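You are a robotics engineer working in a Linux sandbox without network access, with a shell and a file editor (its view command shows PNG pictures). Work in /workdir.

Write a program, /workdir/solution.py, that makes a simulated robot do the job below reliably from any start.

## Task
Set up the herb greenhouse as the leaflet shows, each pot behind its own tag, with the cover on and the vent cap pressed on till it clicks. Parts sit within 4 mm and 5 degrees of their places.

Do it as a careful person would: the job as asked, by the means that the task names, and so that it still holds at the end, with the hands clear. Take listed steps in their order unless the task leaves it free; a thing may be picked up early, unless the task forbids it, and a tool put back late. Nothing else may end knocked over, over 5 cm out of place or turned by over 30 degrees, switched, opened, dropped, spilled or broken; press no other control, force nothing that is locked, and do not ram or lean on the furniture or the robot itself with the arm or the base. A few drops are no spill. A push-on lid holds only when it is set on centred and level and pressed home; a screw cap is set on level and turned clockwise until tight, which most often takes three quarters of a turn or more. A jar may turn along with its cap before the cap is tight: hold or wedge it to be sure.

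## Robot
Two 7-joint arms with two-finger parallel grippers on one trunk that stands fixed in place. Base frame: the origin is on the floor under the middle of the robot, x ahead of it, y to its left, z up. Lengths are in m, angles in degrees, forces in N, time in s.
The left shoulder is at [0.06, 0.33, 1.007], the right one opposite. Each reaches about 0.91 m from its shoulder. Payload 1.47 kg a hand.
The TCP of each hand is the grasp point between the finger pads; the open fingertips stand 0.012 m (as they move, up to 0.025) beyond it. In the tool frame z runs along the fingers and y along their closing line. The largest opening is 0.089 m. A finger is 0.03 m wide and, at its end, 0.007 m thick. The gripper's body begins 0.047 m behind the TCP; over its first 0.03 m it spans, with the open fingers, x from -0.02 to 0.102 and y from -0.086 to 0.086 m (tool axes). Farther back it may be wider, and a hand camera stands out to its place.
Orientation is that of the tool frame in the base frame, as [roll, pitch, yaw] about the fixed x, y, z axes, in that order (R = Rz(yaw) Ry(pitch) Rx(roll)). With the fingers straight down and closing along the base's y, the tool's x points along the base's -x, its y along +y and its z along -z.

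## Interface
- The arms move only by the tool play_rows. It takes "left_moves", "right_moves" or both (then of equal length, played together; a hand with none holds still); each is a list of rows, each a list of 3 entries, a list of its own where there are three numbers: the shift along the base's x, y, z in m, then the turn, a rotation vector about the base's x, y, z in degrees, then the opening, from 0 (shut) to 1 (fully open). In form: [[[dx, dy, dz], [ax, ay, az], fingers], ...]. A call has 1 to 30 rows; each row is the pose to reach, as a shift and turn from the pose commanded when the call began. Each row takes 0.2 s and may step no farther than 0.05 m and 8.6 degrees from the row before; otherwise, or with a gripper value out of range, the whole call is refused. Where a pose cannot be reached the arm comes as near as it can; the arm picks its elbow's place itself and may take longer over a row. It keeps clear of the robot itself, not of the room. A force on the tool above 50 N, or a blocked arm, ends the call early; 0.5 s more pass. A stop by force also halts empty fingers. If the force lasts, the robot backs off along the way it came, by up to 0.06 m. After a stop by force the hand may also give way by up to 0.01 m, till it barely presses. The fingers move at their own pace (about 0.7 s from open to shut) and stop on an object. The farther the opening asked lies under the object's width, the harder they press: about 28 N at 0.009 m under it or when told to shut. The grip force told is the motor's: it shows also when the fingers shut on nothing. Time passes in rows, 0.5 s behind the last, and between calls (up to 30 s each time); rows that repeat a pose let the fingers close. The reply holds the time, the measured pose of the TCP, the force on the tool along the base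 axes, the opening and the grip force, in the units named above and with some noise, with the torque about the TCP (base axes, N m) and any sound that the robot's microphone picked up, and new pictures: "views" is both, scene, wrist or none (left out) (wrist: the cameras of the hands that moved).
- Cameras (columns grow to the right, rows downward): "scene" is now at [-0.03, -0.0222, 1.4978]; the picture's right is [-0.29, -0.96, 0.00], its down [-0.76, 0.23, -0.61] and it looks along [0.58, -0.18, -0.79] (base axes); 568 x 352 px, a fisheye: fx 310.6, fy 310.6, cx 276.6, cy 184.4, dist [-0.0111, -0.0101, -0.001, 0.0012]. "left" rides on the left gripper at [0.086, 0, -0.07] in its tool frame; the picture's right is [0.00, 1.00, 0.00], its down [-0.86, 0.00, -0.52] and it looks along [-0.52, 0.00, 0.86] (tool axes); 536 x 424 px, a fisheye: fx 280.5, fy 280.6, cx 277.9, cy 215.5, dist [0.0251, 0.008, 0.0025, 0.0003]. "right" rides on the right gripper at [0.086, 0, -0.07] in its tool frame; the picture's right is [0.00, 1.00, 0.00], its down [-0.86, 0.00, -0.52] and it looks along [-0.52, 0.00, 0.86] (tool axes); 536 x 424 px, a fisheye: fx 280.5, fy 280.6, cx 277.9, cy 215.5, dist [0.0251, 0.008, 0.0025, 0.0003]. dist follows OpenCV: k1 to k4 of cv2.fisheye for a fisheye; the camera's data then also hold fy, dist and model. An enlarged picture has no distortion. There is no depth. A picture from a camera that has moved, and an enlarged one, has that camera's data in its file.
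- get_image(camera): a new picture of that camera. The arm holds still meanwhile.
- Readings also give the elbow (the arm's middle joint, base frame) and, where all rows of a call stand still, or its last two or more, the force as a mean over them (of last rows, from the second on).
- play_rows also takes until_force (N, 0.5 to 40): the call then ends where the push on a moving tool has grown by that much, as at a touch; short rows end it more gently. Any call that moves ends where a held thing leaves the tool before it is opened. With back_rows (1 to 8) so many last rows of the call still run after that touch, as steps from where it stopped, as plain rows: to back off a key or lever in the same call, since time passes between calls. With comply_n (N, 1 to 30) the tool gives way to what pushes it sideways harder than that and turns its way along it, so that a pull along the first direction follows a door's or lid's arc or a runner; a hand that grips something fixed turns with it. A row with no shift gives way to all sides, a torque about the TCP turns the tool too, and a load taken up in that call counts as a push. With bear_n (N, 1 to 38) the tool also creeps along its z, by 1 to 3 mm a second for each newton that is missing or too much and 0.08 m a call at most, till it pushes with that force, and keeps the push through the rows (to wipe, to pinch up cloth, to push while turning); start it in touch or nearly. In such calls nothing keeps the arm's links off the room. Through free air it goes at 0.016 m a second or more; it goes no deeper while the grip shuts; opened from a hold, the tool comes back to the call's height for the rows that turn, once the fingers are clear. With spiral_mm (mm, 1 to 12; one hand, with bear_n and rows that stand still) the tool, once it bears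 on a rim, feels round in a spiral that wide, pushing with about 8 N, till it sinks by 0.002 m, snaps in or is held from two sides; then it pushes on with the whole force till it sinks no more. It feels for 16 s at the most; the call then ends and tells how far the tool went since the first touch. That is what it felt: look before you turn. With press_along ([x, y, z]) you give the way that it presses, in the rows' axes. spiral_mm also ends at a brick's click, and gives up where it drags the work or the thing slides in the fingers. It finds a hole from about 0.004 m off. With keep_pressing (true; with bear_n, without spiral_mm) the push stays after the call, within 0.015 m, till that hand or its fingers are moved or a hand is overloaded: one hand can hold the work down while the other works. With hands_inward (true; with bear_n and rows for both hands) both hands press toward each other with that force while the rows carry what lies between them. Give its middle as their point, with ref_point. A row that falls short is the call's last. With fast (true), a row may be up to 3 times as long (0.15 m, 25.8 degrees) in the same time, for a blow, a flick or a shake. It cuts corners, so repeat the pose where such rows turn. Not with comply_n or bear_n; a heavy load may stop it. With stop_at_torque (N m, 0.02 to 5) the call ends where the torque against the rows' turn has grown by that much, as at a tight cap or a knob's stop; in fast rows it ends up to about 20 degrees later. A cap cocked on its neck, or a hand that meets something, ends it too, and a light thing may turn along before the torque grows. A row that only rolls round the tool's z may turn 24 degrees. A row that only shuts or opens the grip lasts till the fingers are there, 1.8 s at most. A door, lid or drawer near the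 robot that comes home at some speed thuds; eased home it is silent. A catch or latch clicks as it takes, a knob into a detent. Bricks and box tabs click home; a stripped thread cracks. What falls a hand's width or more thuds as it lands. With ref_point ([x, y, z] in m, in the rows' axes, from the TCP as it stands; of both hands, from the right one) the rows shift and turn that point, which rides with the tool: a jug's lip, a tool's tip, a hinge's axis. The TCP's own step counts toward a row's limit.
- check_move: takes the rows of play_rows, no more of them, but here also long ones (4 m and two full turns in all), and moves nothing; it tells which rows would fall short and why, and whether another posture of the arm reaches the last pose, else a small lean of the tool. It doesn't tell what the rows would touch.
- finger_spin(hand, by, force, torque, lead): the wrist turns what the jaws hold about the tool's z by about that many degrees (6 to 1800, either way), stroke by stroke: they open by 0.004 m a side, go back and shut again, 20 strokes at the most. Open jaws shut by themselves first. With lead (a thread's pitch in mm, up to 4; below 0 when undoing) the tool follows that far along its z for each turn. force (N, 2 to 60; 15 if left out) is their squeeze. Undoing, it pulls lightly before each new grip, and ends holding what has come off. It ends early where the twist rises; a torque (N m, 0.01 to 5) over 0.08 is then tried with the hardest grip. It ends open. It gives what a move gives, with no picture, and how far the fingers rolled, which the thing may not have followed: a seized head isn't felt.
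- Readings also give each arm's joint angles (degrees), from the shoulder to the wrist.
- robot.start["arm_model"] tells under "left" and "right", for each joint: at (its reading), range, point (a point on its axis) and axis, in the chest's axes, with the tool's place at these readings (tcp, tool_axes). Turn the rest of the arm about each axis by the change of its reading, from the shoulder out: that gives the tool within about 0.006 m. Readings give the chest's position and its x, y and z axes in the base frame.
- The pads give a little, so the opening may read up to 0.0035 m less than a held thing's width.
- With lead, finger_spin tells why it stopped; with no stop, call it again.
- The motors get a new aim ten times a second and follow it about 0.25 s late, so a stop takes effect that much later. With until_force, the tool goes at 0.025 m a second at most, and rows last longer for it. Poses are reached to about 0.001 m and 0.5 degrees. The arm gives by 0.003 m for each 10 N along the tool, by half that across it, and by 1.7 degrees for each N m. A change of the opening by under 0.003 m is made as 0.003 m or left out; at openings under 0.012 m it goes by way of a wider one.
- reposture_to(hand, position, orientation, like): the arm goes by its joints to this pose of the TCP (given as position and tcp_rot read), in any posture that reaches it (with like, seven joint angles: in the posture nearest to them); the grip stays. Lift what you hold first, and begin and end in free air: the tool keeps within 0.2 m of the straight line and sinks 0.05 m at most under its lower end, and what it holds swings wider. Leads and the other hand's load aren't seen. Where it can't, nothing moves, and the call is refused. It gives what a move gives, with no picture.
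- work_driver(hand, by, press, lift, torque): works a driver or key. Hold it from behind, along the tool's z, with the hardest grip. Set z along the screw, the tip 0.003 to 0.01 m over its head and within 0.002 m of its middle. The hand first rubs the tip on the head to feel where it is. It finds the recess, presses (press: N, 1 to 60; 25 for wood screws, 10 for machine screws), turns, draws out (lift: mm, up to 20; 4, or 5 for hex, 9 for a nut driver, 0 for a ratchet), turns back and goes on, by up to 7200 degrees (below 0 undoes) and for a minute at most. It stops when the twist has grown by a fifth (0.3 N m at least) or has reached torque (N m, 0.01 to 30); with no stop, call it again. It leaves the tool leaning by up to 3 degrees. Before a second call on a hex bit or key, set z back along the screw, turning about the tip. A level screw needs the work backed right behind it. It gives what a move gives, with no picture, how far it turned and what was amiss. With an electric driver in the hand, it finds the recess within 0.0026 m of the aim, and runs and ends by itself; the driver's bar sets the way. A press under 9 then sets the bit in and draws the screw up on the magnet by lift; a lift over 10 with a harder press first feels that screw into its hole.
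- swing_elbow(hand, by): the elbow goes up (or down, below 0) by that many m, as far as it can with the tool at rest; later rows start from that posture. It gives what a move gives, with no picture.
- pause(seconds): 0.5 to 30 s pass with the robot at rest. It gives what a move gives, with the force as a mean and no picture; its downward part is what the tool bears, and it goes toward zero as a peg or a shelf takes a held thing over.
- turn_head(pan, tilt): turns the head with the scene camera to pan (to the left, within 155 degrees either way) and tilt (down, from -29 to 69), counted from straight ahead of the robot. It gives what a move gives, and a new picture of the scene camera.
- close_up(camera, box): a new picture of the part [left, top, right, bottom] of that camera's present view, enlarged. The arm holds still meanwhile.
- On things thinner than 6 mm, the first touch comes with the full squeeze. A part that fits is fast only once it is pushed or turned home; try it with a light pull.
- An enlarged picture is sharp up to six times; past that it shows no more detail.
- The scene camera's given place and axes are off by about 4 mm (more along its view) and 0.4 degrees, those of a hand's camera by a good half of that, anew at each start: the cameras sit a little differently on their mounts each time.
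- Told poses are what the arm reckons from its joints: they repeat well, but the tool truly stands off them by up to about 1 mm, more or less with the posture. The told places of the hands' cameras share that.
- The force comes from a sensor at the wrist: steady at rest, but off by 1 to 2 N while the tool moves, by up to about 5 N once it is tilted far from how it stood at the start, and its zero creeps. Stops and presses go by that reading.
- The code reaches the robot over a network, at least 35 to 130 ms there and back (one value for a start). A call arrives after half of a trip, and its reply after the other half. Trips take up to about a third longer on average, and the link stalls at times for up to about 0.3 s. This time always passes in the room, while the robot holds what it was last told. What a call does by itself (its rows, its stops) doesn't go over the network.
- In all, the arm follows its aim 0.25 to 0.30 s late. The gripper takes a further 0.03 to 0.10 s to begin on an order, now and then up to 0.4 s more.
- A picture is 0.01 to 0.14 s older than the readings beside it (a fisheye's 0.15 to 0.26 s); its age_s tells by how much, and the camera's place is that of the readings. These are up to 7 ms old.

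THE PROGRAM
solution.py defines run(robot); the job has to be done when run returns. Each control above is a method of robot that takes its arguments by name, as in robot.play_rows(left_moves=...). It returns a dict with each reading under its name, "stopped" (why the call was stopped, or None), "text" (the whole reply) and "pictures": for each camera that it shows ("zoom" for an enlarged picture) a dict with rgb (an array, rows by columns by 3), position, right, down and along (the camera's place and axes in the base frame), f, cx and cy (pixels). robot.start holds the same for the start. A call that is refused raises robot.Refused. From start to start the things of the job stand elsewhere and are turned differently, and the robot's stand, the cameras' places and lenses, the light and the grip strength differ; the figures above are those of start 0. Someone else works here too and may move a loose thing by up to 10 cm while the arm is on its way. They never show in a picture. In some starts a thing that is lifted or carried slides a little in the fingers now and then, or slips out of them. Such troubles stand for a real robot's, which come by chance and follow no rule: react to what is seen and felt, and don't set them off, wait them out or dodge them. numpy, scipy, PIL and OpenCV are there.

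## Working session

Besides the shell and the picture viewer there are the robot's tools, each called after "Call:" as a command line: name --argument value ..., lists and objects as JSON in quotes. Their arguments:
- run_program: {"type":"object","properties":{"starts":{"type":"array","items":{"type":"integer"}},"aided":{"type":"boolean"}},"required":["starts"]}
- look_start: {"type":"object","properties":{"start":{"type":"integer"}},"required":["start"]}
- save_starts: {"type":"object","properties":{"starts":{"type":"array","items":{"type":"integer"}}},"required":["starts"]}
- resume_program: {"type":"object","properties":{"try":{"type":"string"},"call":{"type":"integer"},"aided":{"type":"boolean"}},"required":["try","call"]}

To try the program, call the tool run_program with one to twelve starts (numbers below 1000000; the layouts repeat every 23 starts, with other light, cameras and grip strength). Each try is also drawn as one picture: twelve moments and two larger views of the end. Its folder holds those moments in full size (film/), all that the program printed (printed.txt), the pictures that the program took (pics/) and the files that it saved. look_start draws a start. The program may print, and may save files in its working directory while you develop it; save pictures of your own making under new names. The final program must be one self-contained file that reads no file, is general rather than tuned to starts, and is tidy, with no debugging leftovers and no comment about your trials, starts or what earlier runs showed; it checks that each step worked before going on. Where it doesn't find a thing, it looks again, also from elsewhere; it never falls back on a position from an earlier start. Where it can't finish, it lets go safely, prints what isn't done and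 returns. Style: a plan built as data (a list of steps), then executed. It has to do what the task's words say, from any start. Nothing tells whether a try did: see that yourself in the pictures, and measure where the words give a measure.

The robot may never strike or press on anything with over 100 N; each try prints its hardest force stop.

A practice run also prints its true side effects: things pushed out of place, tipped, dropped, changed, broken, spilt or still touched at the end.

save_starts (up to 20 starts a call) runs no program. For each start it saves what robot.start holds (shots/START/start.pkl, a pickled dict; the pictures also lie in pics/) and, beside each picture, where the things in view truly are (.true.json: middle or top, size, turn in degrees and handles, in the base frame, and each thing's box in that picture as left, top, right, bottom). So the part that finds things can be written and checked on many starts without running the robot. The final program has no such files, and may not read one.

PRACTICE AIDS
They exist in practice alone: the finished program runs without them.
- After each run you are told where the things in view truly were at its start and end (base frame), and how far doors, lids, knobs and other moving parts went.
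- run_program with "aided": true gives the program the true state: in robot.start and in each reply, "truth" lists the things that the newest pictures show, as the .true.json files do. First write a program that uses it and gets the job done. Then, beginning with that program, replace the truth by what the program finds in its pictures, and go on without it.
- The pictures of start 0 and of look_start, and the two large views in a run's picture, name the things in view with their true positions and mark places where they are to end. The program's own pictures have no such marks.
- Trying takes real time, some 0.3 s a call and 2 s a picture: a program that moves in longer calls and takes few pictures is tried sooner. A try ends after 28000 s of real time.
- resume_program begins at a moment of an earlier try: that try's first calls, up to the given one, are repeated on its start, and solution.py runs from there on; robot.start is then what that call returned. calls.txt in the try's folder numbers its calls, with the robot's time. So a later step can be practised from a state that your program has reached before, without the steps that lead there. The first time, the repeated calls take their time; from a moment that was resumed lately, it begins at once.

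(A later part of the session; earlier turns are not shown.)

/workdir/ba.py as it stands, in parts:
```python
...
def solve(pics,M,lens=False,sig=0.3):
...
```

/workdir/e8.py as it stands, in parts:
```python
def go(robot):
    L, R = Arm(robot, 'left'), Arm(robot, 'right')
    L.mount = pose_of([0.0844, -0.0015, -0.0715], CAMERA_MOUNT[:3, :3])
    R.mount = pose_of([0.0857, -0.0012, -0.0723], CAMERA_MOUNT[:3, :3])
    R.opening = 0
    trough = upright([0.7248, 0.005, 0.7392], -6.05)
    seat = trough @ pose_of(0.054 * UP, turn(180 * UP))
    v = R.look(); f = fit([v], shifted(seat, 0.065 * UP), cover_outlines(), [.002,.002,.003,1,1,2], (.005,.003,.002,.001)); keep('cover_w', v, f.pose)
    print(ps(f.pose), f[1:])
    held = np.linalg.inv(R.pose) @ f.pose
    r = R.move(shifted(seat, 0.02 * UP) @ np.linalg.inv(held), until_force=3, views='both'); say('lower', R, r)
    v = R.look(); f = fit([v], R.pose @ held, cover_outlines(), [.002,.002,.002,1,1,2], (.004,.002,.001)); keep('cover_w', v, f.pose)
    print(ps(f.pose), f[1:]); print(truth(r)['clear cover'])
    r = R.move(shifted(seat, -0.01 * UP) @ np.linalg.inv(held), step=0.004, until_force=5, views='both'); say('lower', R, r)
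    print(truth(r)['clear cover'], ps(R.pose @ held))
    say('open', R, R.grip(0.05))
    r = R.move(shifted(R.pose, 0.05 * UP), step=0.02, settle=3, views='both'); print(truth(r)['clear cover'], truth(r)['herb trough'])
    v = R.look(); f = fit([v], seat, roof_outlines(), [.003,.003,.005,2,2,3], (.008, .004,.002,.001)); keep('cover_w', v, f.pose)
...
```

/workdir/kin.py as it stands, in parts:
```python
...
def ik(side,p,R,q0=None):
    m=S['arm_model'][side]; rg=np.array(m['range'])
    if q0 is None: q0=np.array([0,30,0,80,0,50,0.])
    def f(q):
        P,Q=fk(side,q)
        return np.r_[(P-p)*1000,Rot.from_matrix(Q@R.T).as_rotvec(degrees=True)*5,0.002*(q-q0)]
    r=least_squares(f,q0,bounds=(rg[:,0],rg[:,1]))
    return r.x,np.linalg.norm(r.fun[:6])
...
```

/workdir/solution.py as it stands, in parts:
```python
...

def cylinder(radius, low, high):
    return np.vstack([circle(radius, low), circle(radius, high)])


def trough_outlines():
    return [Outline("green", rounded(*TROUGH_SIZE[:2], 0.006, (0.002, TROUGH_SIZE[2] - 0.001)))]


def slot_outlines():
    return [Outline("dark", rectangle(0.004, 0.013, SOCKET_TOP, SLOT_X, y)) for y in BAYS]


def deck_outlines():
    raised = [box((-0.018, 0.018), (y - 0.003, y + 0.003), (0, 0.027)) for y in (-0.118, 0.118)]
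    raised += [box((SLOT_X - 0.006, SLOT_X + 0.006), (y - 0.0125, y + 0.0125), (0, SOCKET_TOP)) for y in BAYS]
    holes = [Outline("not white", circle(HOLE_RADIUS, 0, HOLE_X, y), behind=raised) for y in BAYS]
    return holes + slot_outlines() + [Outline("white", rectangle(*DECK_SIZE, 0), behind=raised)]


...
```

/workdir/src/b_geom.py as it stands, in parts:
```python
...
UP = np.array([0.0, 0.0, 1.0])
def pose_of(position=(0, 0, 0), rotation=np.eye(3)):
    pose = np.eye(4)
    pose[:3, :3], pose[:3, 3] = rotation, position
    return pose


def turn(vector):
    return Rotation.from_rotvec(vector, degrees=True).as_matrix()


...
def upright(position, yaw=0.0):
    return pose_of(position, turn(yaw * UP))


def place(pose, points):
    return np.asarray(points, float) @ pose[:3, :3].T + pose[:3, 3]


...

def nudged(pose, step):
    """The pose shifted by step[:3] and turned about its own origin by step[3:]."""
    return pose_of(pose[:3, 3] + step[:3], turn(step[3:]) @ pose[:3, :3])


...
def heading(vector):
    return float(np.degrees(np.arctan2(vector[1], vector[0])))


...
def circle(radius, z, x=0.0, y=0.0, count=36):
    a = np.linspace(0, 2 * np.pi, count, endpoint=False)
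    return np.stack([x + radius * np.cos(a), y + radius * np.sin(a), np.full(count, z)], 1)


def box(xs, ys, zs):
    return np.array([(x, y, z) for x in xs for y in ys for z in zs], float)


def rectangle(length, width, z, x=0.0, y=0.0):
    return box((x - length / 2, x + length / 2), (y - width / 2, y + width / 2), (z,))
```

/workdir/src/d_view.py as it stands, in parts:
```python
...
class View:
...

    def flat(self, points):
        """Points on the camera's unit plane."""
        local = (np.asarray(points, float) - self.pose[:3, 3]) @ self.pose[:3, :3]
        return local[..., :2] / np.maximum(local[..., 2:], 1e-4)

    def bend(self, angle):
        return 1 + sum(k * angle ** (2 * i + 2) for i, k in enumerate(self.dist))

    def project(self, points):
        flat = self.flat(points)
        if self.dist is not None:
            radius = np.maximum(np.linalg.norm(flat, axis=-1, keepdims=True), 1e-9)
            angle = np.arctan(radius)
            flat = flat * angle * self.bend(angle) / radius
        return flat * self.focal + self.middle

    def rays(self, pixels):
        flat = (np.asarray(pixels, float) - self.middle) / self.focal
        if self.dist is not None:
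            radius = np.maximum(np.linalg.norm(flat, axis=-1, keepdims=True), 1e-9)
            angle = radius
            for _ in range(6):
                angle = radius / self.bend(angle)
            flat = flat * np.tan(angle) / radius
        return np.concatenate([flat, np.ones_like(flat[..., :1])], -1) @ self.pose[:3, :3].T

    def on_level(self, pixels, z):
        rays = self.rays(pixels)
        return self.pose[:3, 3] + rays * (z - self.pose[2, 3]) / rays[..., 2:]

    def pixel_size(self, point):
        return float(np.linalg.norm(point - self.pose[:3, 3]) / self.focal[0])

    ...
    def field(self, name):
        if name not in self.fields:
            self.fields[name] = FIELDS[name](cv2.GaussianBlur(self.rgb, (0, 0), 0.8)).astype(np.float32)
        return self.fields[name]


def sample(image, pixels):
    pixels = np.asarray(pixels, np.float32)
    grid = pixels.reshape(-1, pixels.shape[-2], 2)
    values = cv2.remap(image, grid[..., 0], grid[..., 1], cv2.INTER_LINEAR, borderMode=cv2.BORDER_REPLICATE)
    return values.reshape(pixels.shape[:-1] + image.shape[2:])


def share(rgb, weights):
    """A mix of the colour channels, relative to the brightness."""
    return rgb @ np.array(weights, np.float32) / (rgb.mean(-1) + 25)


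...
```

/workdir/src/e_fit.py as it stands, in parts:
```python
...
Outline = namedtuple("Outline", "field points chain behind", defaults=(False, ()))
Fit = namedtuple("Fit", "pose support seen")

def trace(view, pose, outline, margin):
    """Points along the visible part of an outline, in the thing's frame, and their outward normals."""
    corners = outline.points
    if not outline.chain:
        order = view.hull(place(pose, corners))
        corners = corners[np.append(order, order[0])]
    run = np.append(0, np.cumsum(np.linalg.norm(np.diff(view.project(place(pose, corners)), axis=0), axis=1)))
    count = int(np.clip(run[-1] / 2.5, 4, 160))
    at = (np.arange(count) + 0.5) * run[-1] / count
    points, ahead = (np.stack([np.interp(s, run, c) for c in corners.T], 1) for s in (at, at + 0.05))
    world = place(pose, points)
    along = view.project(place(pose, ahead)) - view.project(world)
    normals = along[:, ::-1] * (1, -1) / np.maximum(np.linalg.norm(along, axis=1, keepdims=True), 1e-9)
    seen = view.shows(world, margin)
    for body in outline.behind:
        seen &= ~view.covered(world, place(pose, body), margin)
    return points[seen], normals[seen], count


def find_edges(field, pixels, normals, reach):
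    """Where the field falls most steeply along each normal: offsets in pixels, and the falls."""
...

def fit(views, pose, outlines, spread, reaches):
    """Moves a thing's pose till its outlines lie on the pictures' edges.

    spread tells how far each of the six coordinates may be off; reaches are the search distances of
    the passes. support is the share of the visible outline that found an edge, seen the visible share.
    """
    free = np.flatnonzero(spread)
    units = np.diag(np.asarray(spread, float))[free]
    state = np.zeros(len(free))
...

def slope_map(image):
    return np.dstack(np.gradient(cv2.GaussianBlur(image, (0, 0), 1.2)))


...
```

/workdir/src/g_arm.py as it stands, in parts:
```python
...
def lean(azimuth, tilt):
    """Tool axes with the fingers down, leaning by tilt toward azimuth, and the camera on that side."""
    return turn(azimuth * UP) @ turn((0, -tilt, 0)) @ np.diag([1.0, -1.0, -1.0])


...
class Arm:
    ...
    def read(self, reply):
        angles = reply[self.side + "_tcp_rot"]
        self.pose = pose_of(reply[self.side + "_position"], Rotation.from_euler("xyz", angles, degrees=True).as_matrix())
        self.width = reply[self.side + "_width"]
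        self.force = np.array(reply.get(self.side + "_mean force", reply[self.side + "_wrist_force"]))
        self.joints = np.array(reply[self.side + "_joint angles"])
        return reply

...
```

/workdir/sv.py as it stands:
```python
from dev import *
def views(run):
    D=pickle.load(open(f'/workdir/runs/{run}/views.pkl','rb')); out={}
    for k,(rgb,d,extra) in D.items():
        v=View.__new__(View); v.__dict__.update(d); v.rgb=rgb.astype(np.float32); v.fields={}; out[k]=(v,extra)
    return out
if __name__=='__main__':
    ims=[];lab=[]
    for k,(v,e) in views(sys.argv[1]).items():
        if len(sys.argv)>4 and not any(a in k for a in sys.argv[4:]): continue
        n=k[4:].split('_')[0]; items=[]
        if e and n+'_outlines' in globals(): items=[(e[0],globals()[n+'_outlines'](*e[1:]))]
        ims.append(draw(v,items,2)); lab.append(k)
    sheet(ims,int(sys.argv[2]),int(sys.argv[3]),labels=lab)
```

View /workdir/tmp/m.png

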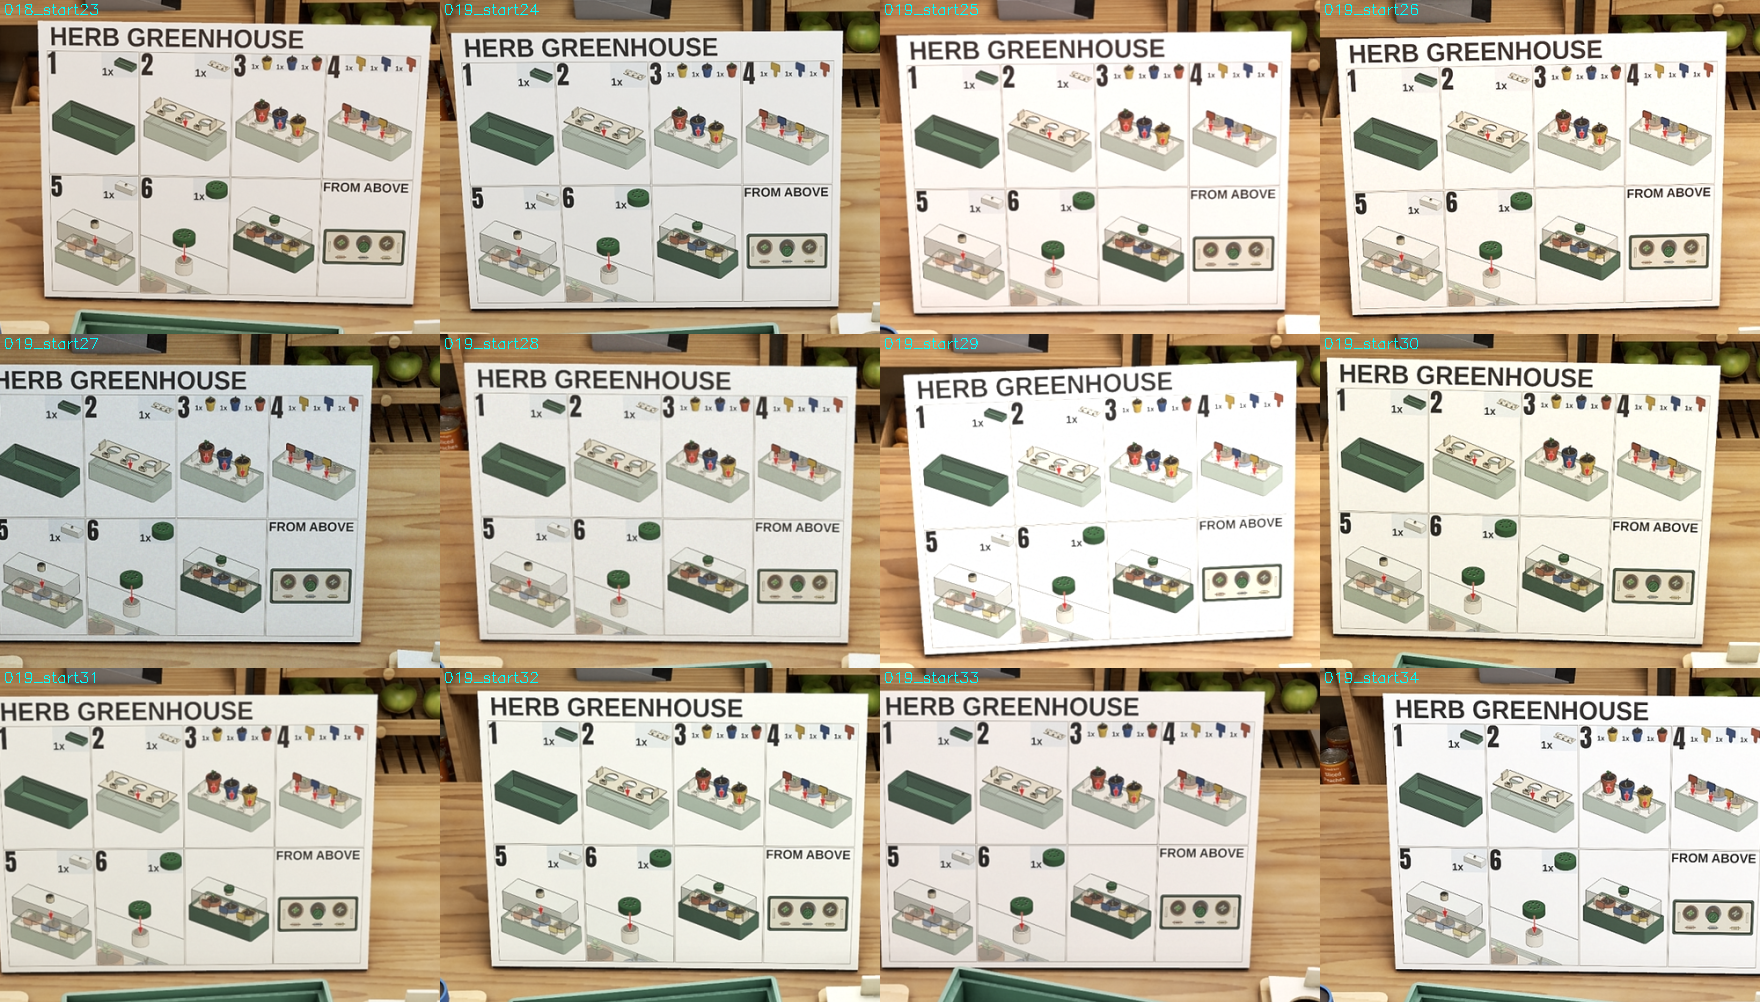

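```bash
cd /workdir; mkdir -p old; cp -r src old/src1; cat > src/a_head.py <<'E'
"""Sets up the herb greenhouse: deck, pots, tags, cover and vent cap.

Lengths are in m and angles in degrees. A pose is a 4 x 4 matrix in the base frame.
"""
from collections import namedtuple
from copy import copy

import cv2
import numpy as np
from numpy.linalg import inv, norm
from scipy.spatial import ConvexHull
from scipy.spatial.transform import Rotation


class Trouble(Exception):
    """Something did not go as meant; the step may be tried again."""

E
python3 - <<'E'
import re
for f in ('b_geom','d_view','e_fit','g_arm'):
    s=open(f'src/{f}.py').read().replace('np.linalg.norm','norm').replace('np.linalg.inv','inv'); open(f'src/{f}.py','w').write(s)
s=open('src/b_geom.py').read()
s=s.replace('''def nudged(pose, step):
    """The pose shifted by step[:3] and turned about its own origin by step[3:]."""
    return pose_of(pose[:3, 3] + step[:3], turn(step[3:]) @ pose[:3, :3])
''','''def nudged(pose, step, pivot=(0, 0, 0)):
    """The pose shifted by step[:3] and turned by step[3:] about a point of its own frame."""
    rotation = turn(step[3:]) @ pose[:3, :3]
    return pose_of(place(pose, pivot) + step[:3] - rotation @ pivot, rotation)
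''')
s+='''

def cylinder(radius, low, high):
    return np.vstack([circle(radius, low), circle(radius, high)])


def rounded(length, width, radius, heights):
    return np.vstack([circle(radius, z, x, y, 12) for z in heights
                      for x, y, _ in rectangle(length - 2 * radius, width - 2 * radius, 0)])


def skin(solids, spacing=0.004):
    """Points along the edges of convex bodies."""
    lines = [np.linspace(a, b, int(norm(b - a) / spacing) + 2) for body in solids
             for face in body[ConvexHull(body).simplices] for a, b in zip(face, np.roll(face, 1, 0))]
    points = np.vstack(lines)
    return points[np.unique(np.round(points / spacing), axis=0, return_index=True)[1]]
'''
open('src/b_geom.py','w').write(s)
s=open('src/d_view.py').read()
s=s.replace('''    def on_level(self, pixels, z):
        rays = self.rays(pixels)
        return self.pose[:3, 3] + rays * (z - self.pose[2, 3]) / rays[..., 2:]

''','')
a=s.index('    def rays(self'); b=s.index('    def pixel_size')
open('old/rays.txt','w').write(s[a:b])
s=s[:a]+s[b:]
s=s.replace('''    def flat(self, points):''','''    def past(self, bodies):
        """The same view with more bodies in the way."""
        other = copy(self)
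        other.blockers = self.blockers + list(bodies)
        return other

    def flat(self, points):''')
s=s.replace('''    def bend(self, angle):
        return 1 + sum(k * angle ** (2 * i + 2) for i, k in enumerate(self.dist))

''','').replace("flat = flat * angle * self.bend(angle) / radius","flat = flat * angle * (1 + sum(k * angle ** (2 * i + 2) for i, k in enumerate(self.dist))) / radius")
s+='''
# Each tint's red and blue, less its green, relative to the brightness.
PAINTS = {"red": (0.5, -0.27), "yellow": (0.15, -0.48), "green": (-0.28, -0.3), "blue": (-0.08, 0.2)}
TINTS = {**PAINTS, "wood": (0.18, -0.23), "pale": (0.02, -0.04)}


def has_tint(rgb, name):
    chroma = np.stack([share(rgb, (1, -1, 0)), share(rgb, (0, -1, 1))], -1)
    return norm(chroma[..., None, :] - list(TINTS.values()), axis=-1).argmin(-1) == list(TINTS).index(name)
'''
open('src/d_view.py','w').write(s)
s=open('src/e_fit.py').read()
a=s.index('def fit('); b=s.index('def slope_map')
s=s[:a]+'''def fit(views, pose, outlines, spread, reaches, pivot=(0, 0, 0)):
    """Moves a thing's pose till its outlines lie on the pictures' edges.

    spread tells how far each of the six coordinates may be off; reaches are the search distances of
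    the passes. support is the share of the visible outline that found an edge, seen the visible share.
    """
    units = np.diag(np.asarray(spread, float))[np.flatnonzero(spread)]
    state = np.zeros(len(units))
    for reach in reaches:
        now = nudged(pose, state @ units, pivot)
        probes = [nudged(pose, state @ units + 0.01 * unit, pivot) for unit in units]
        tables = []
        for view in views:
            window = max(1.5, reach / view.pixel_size(place(now, pivot)))
            for outline in outlines:
                points, normals, count = trace(view, now, outline)
                if len(points):
                    pixels = view.project(place(now, points))
                    slopes = [((view.project(place(p, points)) - pixels) * normals).sum(1) / 0.01 for p in probes]
                    tables.append(np.column_stack([*find_edges(view.field(outline.field), pixels, normals, window),
                                                   np.tile((window, 1 / count), (len(points), 1)), *slopes]))
        if not tables:
            return Fit(pose, 0.0, 0.0)
        table = np.vstack(tables)
        (offsets, falls, windows, shares), slopes = table[:, :4].T, table[:, 4:]
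        trust = np.clip((falls - 0.015) / 0.06, 0, 1)
        step = np.zeros(len(units))
        for tightness in (1, 1, 2, 2, 4, 4):
            misses = offsets - slopes @ step
            weights = trust / (1 + (misses / np.maximum(windows / tightness, 0.6)) ** 2) ** 2
            normal = slopes.T @ (slopes * weights[:, None]) + np.eye(len(units))
            step = np.linalg.solve(normal, slopes.T @ (weights * offsets) - state)
        state = state + step
    found = (trust > 0.3) & (np.abs(offsets - slopes @ step) < np.maximum(1.0, windows / 2))
    return Fit(nudged(pose, state @ units, pivot), np.average(found, weights=shares),
               shares.sum() / len(views) / len(outlines))


def painted(view, pose, outlines, colour):
    """The share of a thing's outline that has its colour just inside."""
    hits = [np.zeros(0)]
    for outline in outlines:
        points, normals, _ = trace(view, pose, outline)
        if outline.field == colour and len(points):
            inside = view.project(place(pose, points)) - normals * 0.0015 / view.pixel_size(pose[:3, 3])
            hits.append(has_tint(sample(view.rgb, inside), colour))
    return np.concatenate(hits).sum() / max(1, len(np.concatenate(hits)))


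'''+s[b:]
s=s.replace("def trace(view, pose, outline, margin):","def trace(view, pose, outline, margin=2.5):")
open('src/e_fit.py','w').write(s)
E
cat > src/f_parts.py <<'E'

# ---------------------------------------------------------------- the parts
# Each part's frame has z up and its origin in the middle of its underside (the deck's: of its top face).
# x runs from front to back when the part is in place; the long sides and the tags' faces run along y.

HERBS = {"basil": "red", "chives": "blue", "sage": "yellow"}
TABLE, BOARD, RAILS = 0.74, 0.010, 0.012
TROUGH_SIZE, TROUGH_WALL = (0.120, 0.280, 0.062), 0.0045
DECK_SIZE, DECK_SEAT = (0.106, 0.266, 0.003), 0.054
BAYS, HOLE_X, HOLE_RADIUS = (0.078, 0.0, -0.078), 0.014, 0.0243
SLOT_X, SOCKET_TOP = -0.0362, 0.0125
POT_RADIUS, POT_HEIGHT, POT_COLLAR, PLANT_TOP = 0.027, 0.054, 0.042, 0.078
TAG_WIDTH, TAG_HEIGHT, TAG_NECK, STEM_WIDTH, TAG_THICKNESS = 0.036, 0.050, 0.024, 0.0118, 0.003
COVER_SIZE, NECK_RADIUS, NECK_TOP = (0.105, 0.265, 0.077), 0.014, 0.097
CAP_RADIUS, CAP_HEIGHT, CAP_DEPTH = 0.0185, 0.014, 0.007

# solids: convex bodies. rests: its poses on a support whose top is at z = 0. yaws: the turns that look unlike.
# loose, held and seated: what shows of it in these states. cell: the step of a search.
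Shape = namedtuple("Shape", "solids colour rests yaws cell loose held seated")
# The fingertips' low corner goes to the height of point, inset short of it. A round part has any side.
Hold = namedtuple("Hold", "point inset width opening release tilt round")
# The part is looked at from standoff (nearer, higher) and at the heights over its seat, where mark shows
# the seat. It is lowered to sink, and must come down to within slack. spins: the turns that fit as well.
Setting = namedtuple("Setting", "standoff heights mark sink slack spins")


def standing(*levels):
    return [pose_of(z * UP) for z in levels]


def trough_shape():
    x, y, z = np.multiply(TROUGH_SIZE, (0.5, 0.5, 1))
    walls = [box((s * x, s * (x - TROUGH_WALL)), (-y, y), (0, z)) for s in (1, -1)]
    walls += [box((-x, x), (s * y, s * (y - TROUGH_WALL)), (0, z)) for s in (1, -1)]
    outlines = [Outline("green", rounded(2 * x, 2 * y, 0.006, (0.002, z - 0.001)))]
    return Shape(walls, None, standing(0), range(-90, 90, 5), 0.004, outlines, (), outlines)


def deck_shape():
    raised = [box((-0.018, 0.018), (y - 0.002, y + 0.002), (0, 0.027)) for y in (-0.118, 0.118)]
    raised += [box((SLOT_X - 0.006, SLOT_X + 0.006), (y - 0.0125, y + 0.0125), (0, SOCKET_TOP)) for y in BAYS]
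    plate = np.vstack([rectangle(*DECK_SIZE[:2], z) for z in (0, -DECK_SIZE[2])])
    holes = [Outline("not white", circle(HOLE_RADIUS, 0, HOLE_X, y), behind=raised) for y in BAYS]
    slots = [Outline("dark", rectangle(0.004, 0.013, SOCKET_TOP, SLOT_X, y)) for y in BAYS]
    outlines = holes + slots + [Outline("white", plate[:4], behind=raised)]
    rests = standing(BOARD + RAILS + DECK_SIZE[2], BOARD / 2 + DECK_SIZE[2])
    return Shape([plate] + raised, None, rests, range(0, 360, 5), 0.003, outlines, outlines, holes + slots)


def pot_shape(colour):
    collar = cylinder(POT_RADIUS, POT_COLLAR, POT_HEIGHT)
    body = np.vstack([collar, circle(0.017, 0.0)])
    soil = Outline("dark", circle(POT_RADIUS - 0.0025, POT_HEIGHT))
    outlines = [soil, Outline(colour, body)]
    return Shape([body, cylinder(0.014, POT_HEIGHT, PLANT_TOP)], colour, standing(BOARD / 2), [0], 0.002,
                 outlines, outlines, [soil, Outline(colour, collar)])


def tag_shape(colour):
    half, stem = TAG_WIDTH / 2, STEM_WIDTH / 2
    profiles = ([(half, TAG_NECK), (half, TAG_HEIGHT - 0.004), (half - 0.0012, TAG_HEIGHT - 0.0012),
                 (half - 0.004, TAG_HEIGHT)], [(0.003, 0.0), (stem, 0.005), (stem, TAG_NECK)])
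    head, foot = (np.vstack([box((-TAG_THICKNESS / 2, TAG_THICKNESS / 2), (-y, y), (z,)) for y, z in profile])
                  for profile in profiles)
    outlines = [Outline(colour, head, behind=[foot]), Outline(colour, foot, behind=[head])]
    return Shape([head, foot], colour, standing(BOARD), range(-90, 90, 15), 0.002, outlines[:1], outlines, outlines[:1])


def cover_shape():
    """The clear walls look grey; through the roof, their lower edge frames a lighter patch."""
    length, width = COVER_SIZE[0] - 0.004, COVER_SIZE[1] - 0.004
    vent = Outline("dark", circle(0.011, NECK_TOP))
    walls = [Outline("grey", rounded(length, width, 0.003, (0.0, COVER_SIZE[2] - 0.001))), vent]
    solids = [np.vstack([rectangle(*COVER_SIZE[:2], z) for z in (0, COVER_SIZE[2])]),
              cylinder(NECK_RADIUS, COVER_SIZE[2], NECK_TOP)]
    return Shape(solids, None, standing(BOARD / 2), range(-90, 90, 5), 0.003,
                 walls, [Outline("light", rectangle(length, width, 0.0015)), vent], walls)


def cap_shape():
    top = [Outline("green", circle(CAP_RADIUS - 0.0002, CAP_HEIGHT - 0.001))]
    return Shape([cylinder(CAP_RADIUS, 0, CAP_HEIGHT)], "green", standing(BOARD / 2), [0], 0.002, top, top, top)


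class Part:
    def __init__(self, name, shape, hold=None, setting=None, base=None, seat=(0, 0, 0)):
        self.name, self.shape, self.hold, self.setting = name, shape, hold, setting
        self.base, self.seat = base, pose_of(seat)
        self.skin = skin(shape.solids)
        self.pose, self.placed = None, base is None

    def solids(self):
        return [place(self.pose, body) for body in self.shape.solids]

    def seat_pose(self):
        return self.base.pose @ self.seat


def make_parts(trough, herbs):
    """The parts in the leaflet's order; herbs go from left to right."""
    round_part = range(0, 360, 15)
    deck = Part("deck", deck_shape(), Hold((SLOT_X, 0, 0.001), 0.003, 0.024, 0.040, 0.036, 25, False),
                Setting((0.11, 0.04), (0.025,), (), -0.006, 0.003, [0]), trough, DECK_SEAT * UP)
    pot_hold = Hold((0, 0, POT_COLLAR - 0.005), 0.006, 2 * POT_RADIUS, 0.074, 0.061, 25, True)
    pot_setting = Setting((0.04, 0.09), (0.05,), [Outline("not white", circle(HOLE_RADIUS, POT_COLLAR))],
                          0.006, 0.016, round_part)
    pots = [Part(herb + " pot", pot_shape(HERBS[herb]), pot_hold, pot_setting, deck, (HOLE_X, y, -POT_COLLAR))
            for herb, y in zip(herbs, BAYS)]
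    tag_hold = Hold((0, 0, TAG_NECK + 0.003), 0.005, TAG_WIDTH, 0.056, 0.044, 25, False)
    tag_setting = Setting((0.0, 0.07), (0.036, 0.028), [Outline("dark", rectangle(0.004, 0.013, TAG_NECK))],
                          -0.003, 0.003, [0, 180])
    tags = [Part(herb + " tag", tag_shape(HERBS[herb]), tag_hold, tag_setting, deck, (SLOT_X, y, SOCKET_TOP - TAG_NECK))
            for herb, y in zip(herbs, BAYS)]
    cover = Part("cover", cover_shape(), Hold((0, 0, COVER_SIZE[2] + 0.003), 0.004, 2 * NECK_RADIUS, 0.05, 0.05, 26, True),
                 Setting((0.11, 0.06), (0.06,), (), -0.006, 0.0035, [0, 180]), trough, DECK_SEAT * UP)
    cap = Part("cap", cap_shape(), Hold((0, 0, 0.0015), 0.009, 2 * CAP_RADIUS, 0.06, 0.05, 20, True),
               Setting((0.04, 0.017), (0.013,), [Outline("dark", circle(0.011, CAP_DEPTH))], -0.003, 0.004, round_part),
               cover, (NECK_TOP - CAP_DEPTH) * UP)
    return [deck, *pots, *tags, cover, cap]


def read_leaflet(view):
    """The herbs from left to right as the leaflet's largest drawing of the pots has them, or None."""
    rgb = cv2.GaussianBlur(view.rgb, (0, 0), 1.0)
    paper = has_tint(rgb, "pale") & (rgb.min(-1) > 0.6 * np.percentile(rgb.min(-1), 95))
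    patches = cv2.findContours(cv2.erode(np.uint8(paper), np.ones((5, 5))), cv2.RETR_EXTERNAL, cv2.CHAIN_APPROX_NONE)[0]
    if not patches:
        return None
    border = max(patches, key=cv2.contourArea)
    sheet = cv2.drawContours(np.zeros(paper.shape, np.float32), [border], -1, 1.0, cv2.FILLED)
    width = cv2.boundingRect(border)[2]
    spots = {herb: cv2.minMaxLoc(cv2.GaussianBlur(sheet * has_tint(rgb, colour), (0, 0), width / 80))[3]
             for herb, colour in HERBS.items()}
    herbs = sorted(spots, key=spots.get)
    steps = np.diff([spots[herb] for herb in herbs], axis=0) / width
    return herbs if (steps[:, 0] > 0.02).all() and (np.abs(steps) < 0.09).all() else None
E
sed -i 's/for z in (0, -DECK_SIZE\[2\])\])/for z in (0.0, -DECK_SIZE[2])])/' src/f_parts.py
cat > ds.py <<'E'
from sv import *
import time
RUNS=['018_start23']+[f'019_start{n}' for n in range(24,35)]
TN={'trough':'herb trough','deck':'pot deck','cover':'clear cover','cap':'vent cap'}
def allparts():
    t=Part('trough',trough_shape()); return [t]+make_parts(t,list(HERBS))
def tpose(T,name):
    k=name.split()[-1]; z={'trough':.74,'deck':.765}.get(k,.75); name=TN.get(name,name)
    return upright(T[name]['centre'][:2]+[z],T[name]['yaw']+90)
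E
cat > t.py <<'E'
from ds import *
for r in RUNS: print(read_leaflet(views(r)['004_leaflet'][0]),end=' ')
print([(p.name,len(p.skin)) for p in allparts()])
E
python3 t.py
```

```text
None None None None None None None None None ['basil', 'chives', 'sage'] ['basil', 'chives', 'sage'] ['basil', 'chives', 'sage'] [('trough', 1347), ('deck', 843), ('basil pot', 897), ('chives pot', 897), ('sage pot', 897), ('basil tag', 60), ('chives tag', 60), ('sage tag', 60), ('cover', 950), ('cap', 289)]
```

```bash
cd /workdir; cat > t.py <<'E'
from ds import *
ims=[]
for r in RUNS[:8]:
    v=views(r)['004_leaflet'][0]
    rgb = cv2.GaussianBlur(v.rgb, (0, 0), 1.0)
    paper = has_tint(rgb, "pale") & (rgb.min(-1) > 0.6 * np.percentile(rgb.min(-1), 95))
    im=np.dstack([paper*120]*3).astype(np.uint8)
    for c,b in (('red',(0,0,255)),('yellow',(0,255,255)),('blue',(255,0,0))): im[has_tint(rgb,c)]=b
    ims.append(im)
sheet(ims,4,440)
E
python3 t.py
```

```text
(no output)
```

View /workdir/tmp/m.png

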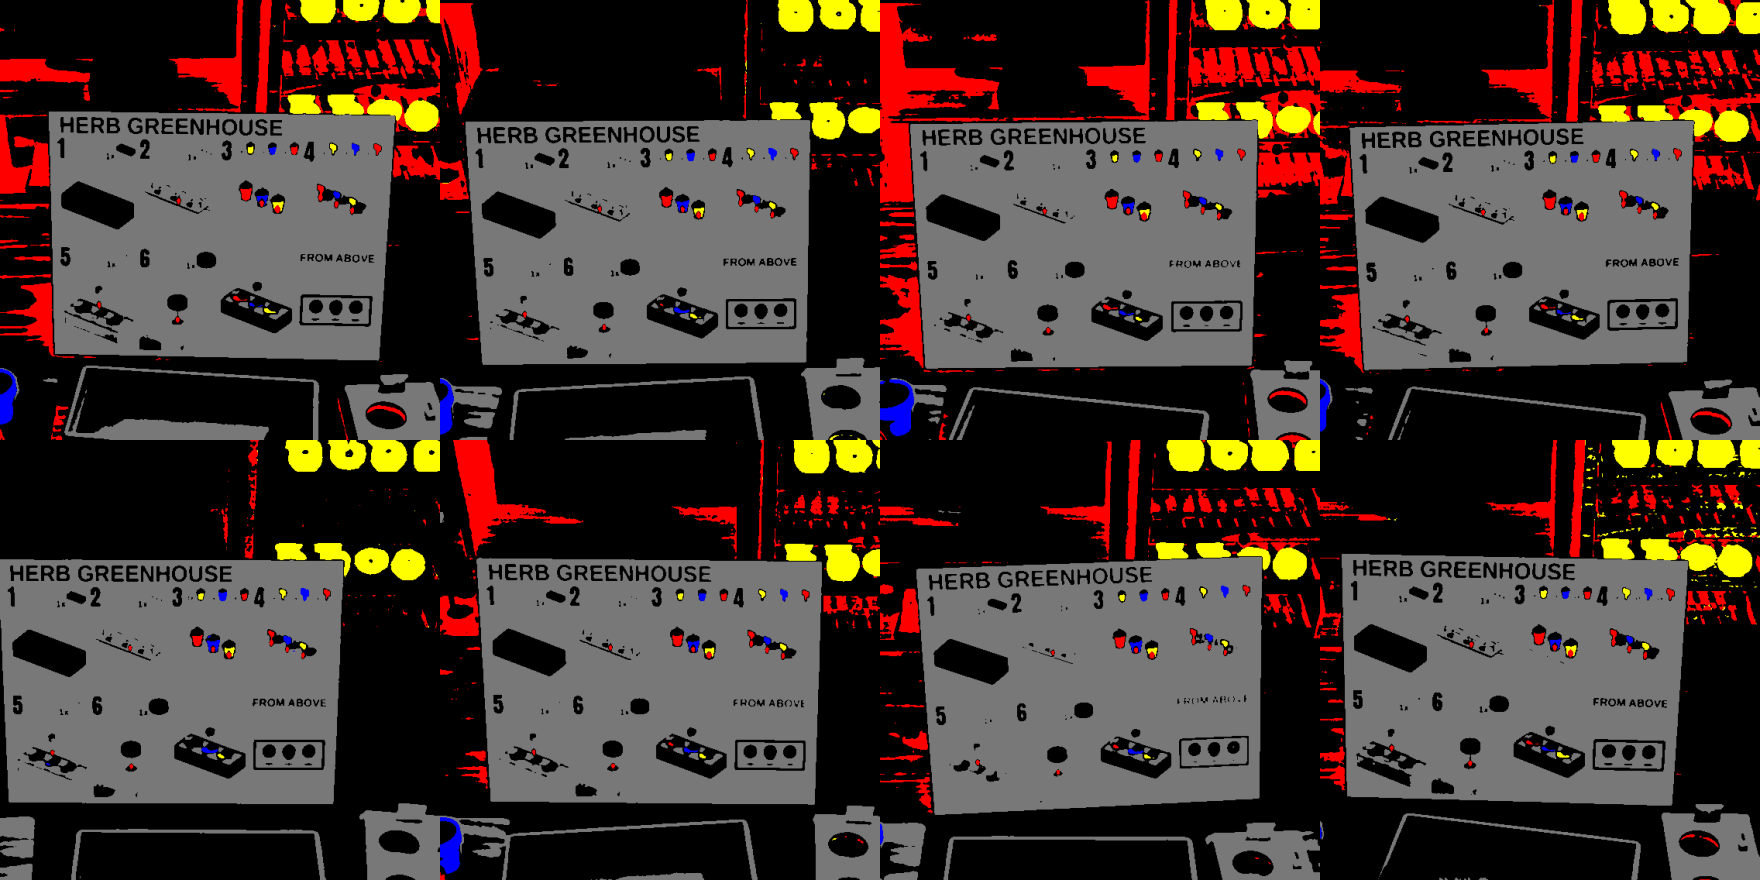

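```bash
cd /workdir; python3 - <<'E'
s=open('src/f_parts.py').read()
a=s.index('    spots = {herb')
s=s[:a]+'''    masks = {herb: sheet * has_tint(rgb, colour) for herb, colour in HERBS.items()}
    group = np.prod([cv2.GaussianBlur(mask, (0, 0), width / 25) for mask in masks.values()], axis=0)
    spots = {herb: cv2.minMaxLoc(cv2.GaussianBlur(mask, (0, 0), width / 80) * np.sqrt(group))[3]
             for herb, mask in masks.items()}
    herbs = sorted(spots, key=spots.get)
    steps = np.diff([spots[herb] for herb in herbs], axis=0) / width
    return herbs if (steps[:, 0] > 0.02).all() and (np.abs(steps) < 0.09).all() else None
'''
open('src/f_parts.py','w').write(s)
E
cat > t.py <<'E'
from ds import *
for r in RUNS: print(read_leaflet(views(r)['004_leaflet'][0]),end=' ')
import kin
def strain(sh,pose):
    back=(sh-pose[:3,3])@pose[:3,:3]+(0,0,.2468)
    side=np.hypot(back[0],back[1])-.076; reach=np.hypot(side,back[2])
    roll=heading(-back); bend=np.degrees(np.arctan2(side,-back[2])-np.arccos(np.clip((reach**2+.351**2-.2977**2)/(2*reach*.351),-1,1)))
    return np.array([reach,roll,bend])
print()
for p,az,t in (([.72,-.13,.85],-30,30),([.76,.34,.8],0,25),([.58,.34,.8],0,25),([.58,.34,.8],0,45),([.45,.55,1.05],0,10),([.7,.1,.9],-70,25),([.7,.1,.9],60,25),([.6,.3,.8],90,-30)):
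    q,e=kin.ik('left',np.array(p),lean(az,t)); print(p,az,t,q.round(),round(e,1),strain(np.array([.06,.33,1.007]),pose_of(p,lean(az,t))))
E
python3 t.py; grep -h -E "^(herb trough|chives pot|sage pot|vent cap|clear|pot deck)" runs/019_start25/log.txt | cut -c1-220
```

```text
['basil', 'chives', 'sage'] ['basil', 'chives', 'sage'] None None ['basil', 'chives', 'sage'] ['basil', 'chives', 'sage'] ['basil', 'chives', 'sage'] ['basil', 'chives', 'sage'] ['basil', 'chives', 'sage'] ['basil', 'chives', 'sage'] ['basil', 'chives', 'sage'] ['basil', 'chives', 'sage'] 
[0.72, -0.13, 0.85] -30 30 [34. 58.  2. 60. -8. 33. 10.] 0.0 [ 0.616   6.3367 45.1401]
[0.76, 0.34, 0.8] 0 25 [-1. 42.  1. 94.  0. 18. -1.] 0.0 [ 0.5271 -1.0475 30.9256]
[0.58, 0.34, 0.8] 0 25 [ -3.  17.   2. 139.   0.  -1.  -2.] 0.0 [ 0.3473 -1.4925 11.9936]
[0.58, 0.34, 0.8] 0 45 [ -2.  25.   0. 148.  -2. -38.   0.] 0.0 [  0.3043  -2.587  -24.8896]
[0.45, 0.55, 1.05] 0 10 [-12. -14. -18. 119.   1.  65. -30.] 0.0 [  0.4339 -29.3308  77.705 ]
[0.7, 0.1, 0.9] -70 25 [ -7.  38.  29.  86.   5.  45. -59.] 0.0 [  0.5536 -56.2681  57.8284]
[0.7, 0.1, 0.9] 60 25 [ 39.  47. -20.  66. -11.  68.  90.] 0.0 [ 0.6045 84.5142 79.886 ]
[0.6, 0.3, 0.8] 90 -30 [ -5.  30.  -2. 108.  39.  54.  56.] 0.0 [ 0.4725 81.8308 57.3956]
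herb trough t 12.8 [0.6563 0.0428 0.9548] w 0.0887 g 0.0 F [-0.09 -0.57 -0.03] [ 11.  30.  26.  93. -36.  32.  37.]  []
pot deck t 15.9 [ 0.689  -0.2122  0.9221] w 0.0887 g 0.0 F [-0.05 -0.62 -0.17] [-29.  27.  42. 106. -15.  31. -12.]  []
clear cover t 19.2 [ 0.678  -0.3251  0.9433] w 0.0887 g 0.0 F [-0.22 -0.12 -0.08] [-16.  16.  20. 109. -27.  35.  42.]  []
herb trough t 27.0 [0.6558 0.0689 0.955 ] w 0.0887 g 0.0 F [0.15 0.38 0.25] [  6.  18.  19. 110. -19.  22.  18.]  []
chives pot t 30.0 [0.7426 0.2778 0.9009] w 0.0887 g 0.1 F [-0.02  0.29  0.07] [-10.  33.  18.  90. -12.  38.   1.]  []
sage pot t 33.8 [0.5676 0.2933 0.9013] w 0.0887 g 0.0 F [-0.29  0.17  0.13] [-20.   1.  23. 134.   4.  25.  -9.]  []
vent cap t 42.1 [0.5573 0.3924 0.9011] w 0.0887 g 0.0 F [-0.09  0.26  0.12] [-30.   0.  22. 135.  14.  26. -30.]  []
```

```bash
cd /workdir; cat > t.py <<'E'
from ds import *
import inspect
src=open('src/f_parts.py').read(); src=src[src.index('def read_leaflet'):].replace("    return herbs if","    print(width,spots); cv2.imwrite('tmp/m.png',np.hstack([np.dstack([masks['chives'],masks['sage'],masks['basil']])*200+sheet[...,None]*50]))\n    return herbs if"); exec(src)
for r in RUNS[2:4]: print(read_leaflet(views(r)['004_leaflet'][0]),end=' ')
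E
python3 t.py
```

```text
445 {'basil': (339, 278), 'chives': (322, 266), 'sage': (340, 273)}
None 439 {'basil': (336, 278), 'chives': (319, 267), 'sage': (336, 273)}
None [ WARN:0@0.535] global loadsave.cpp:1063 imwrite_ Unsupported depth image for selected encoder is fallbacked to CV_8U.
```

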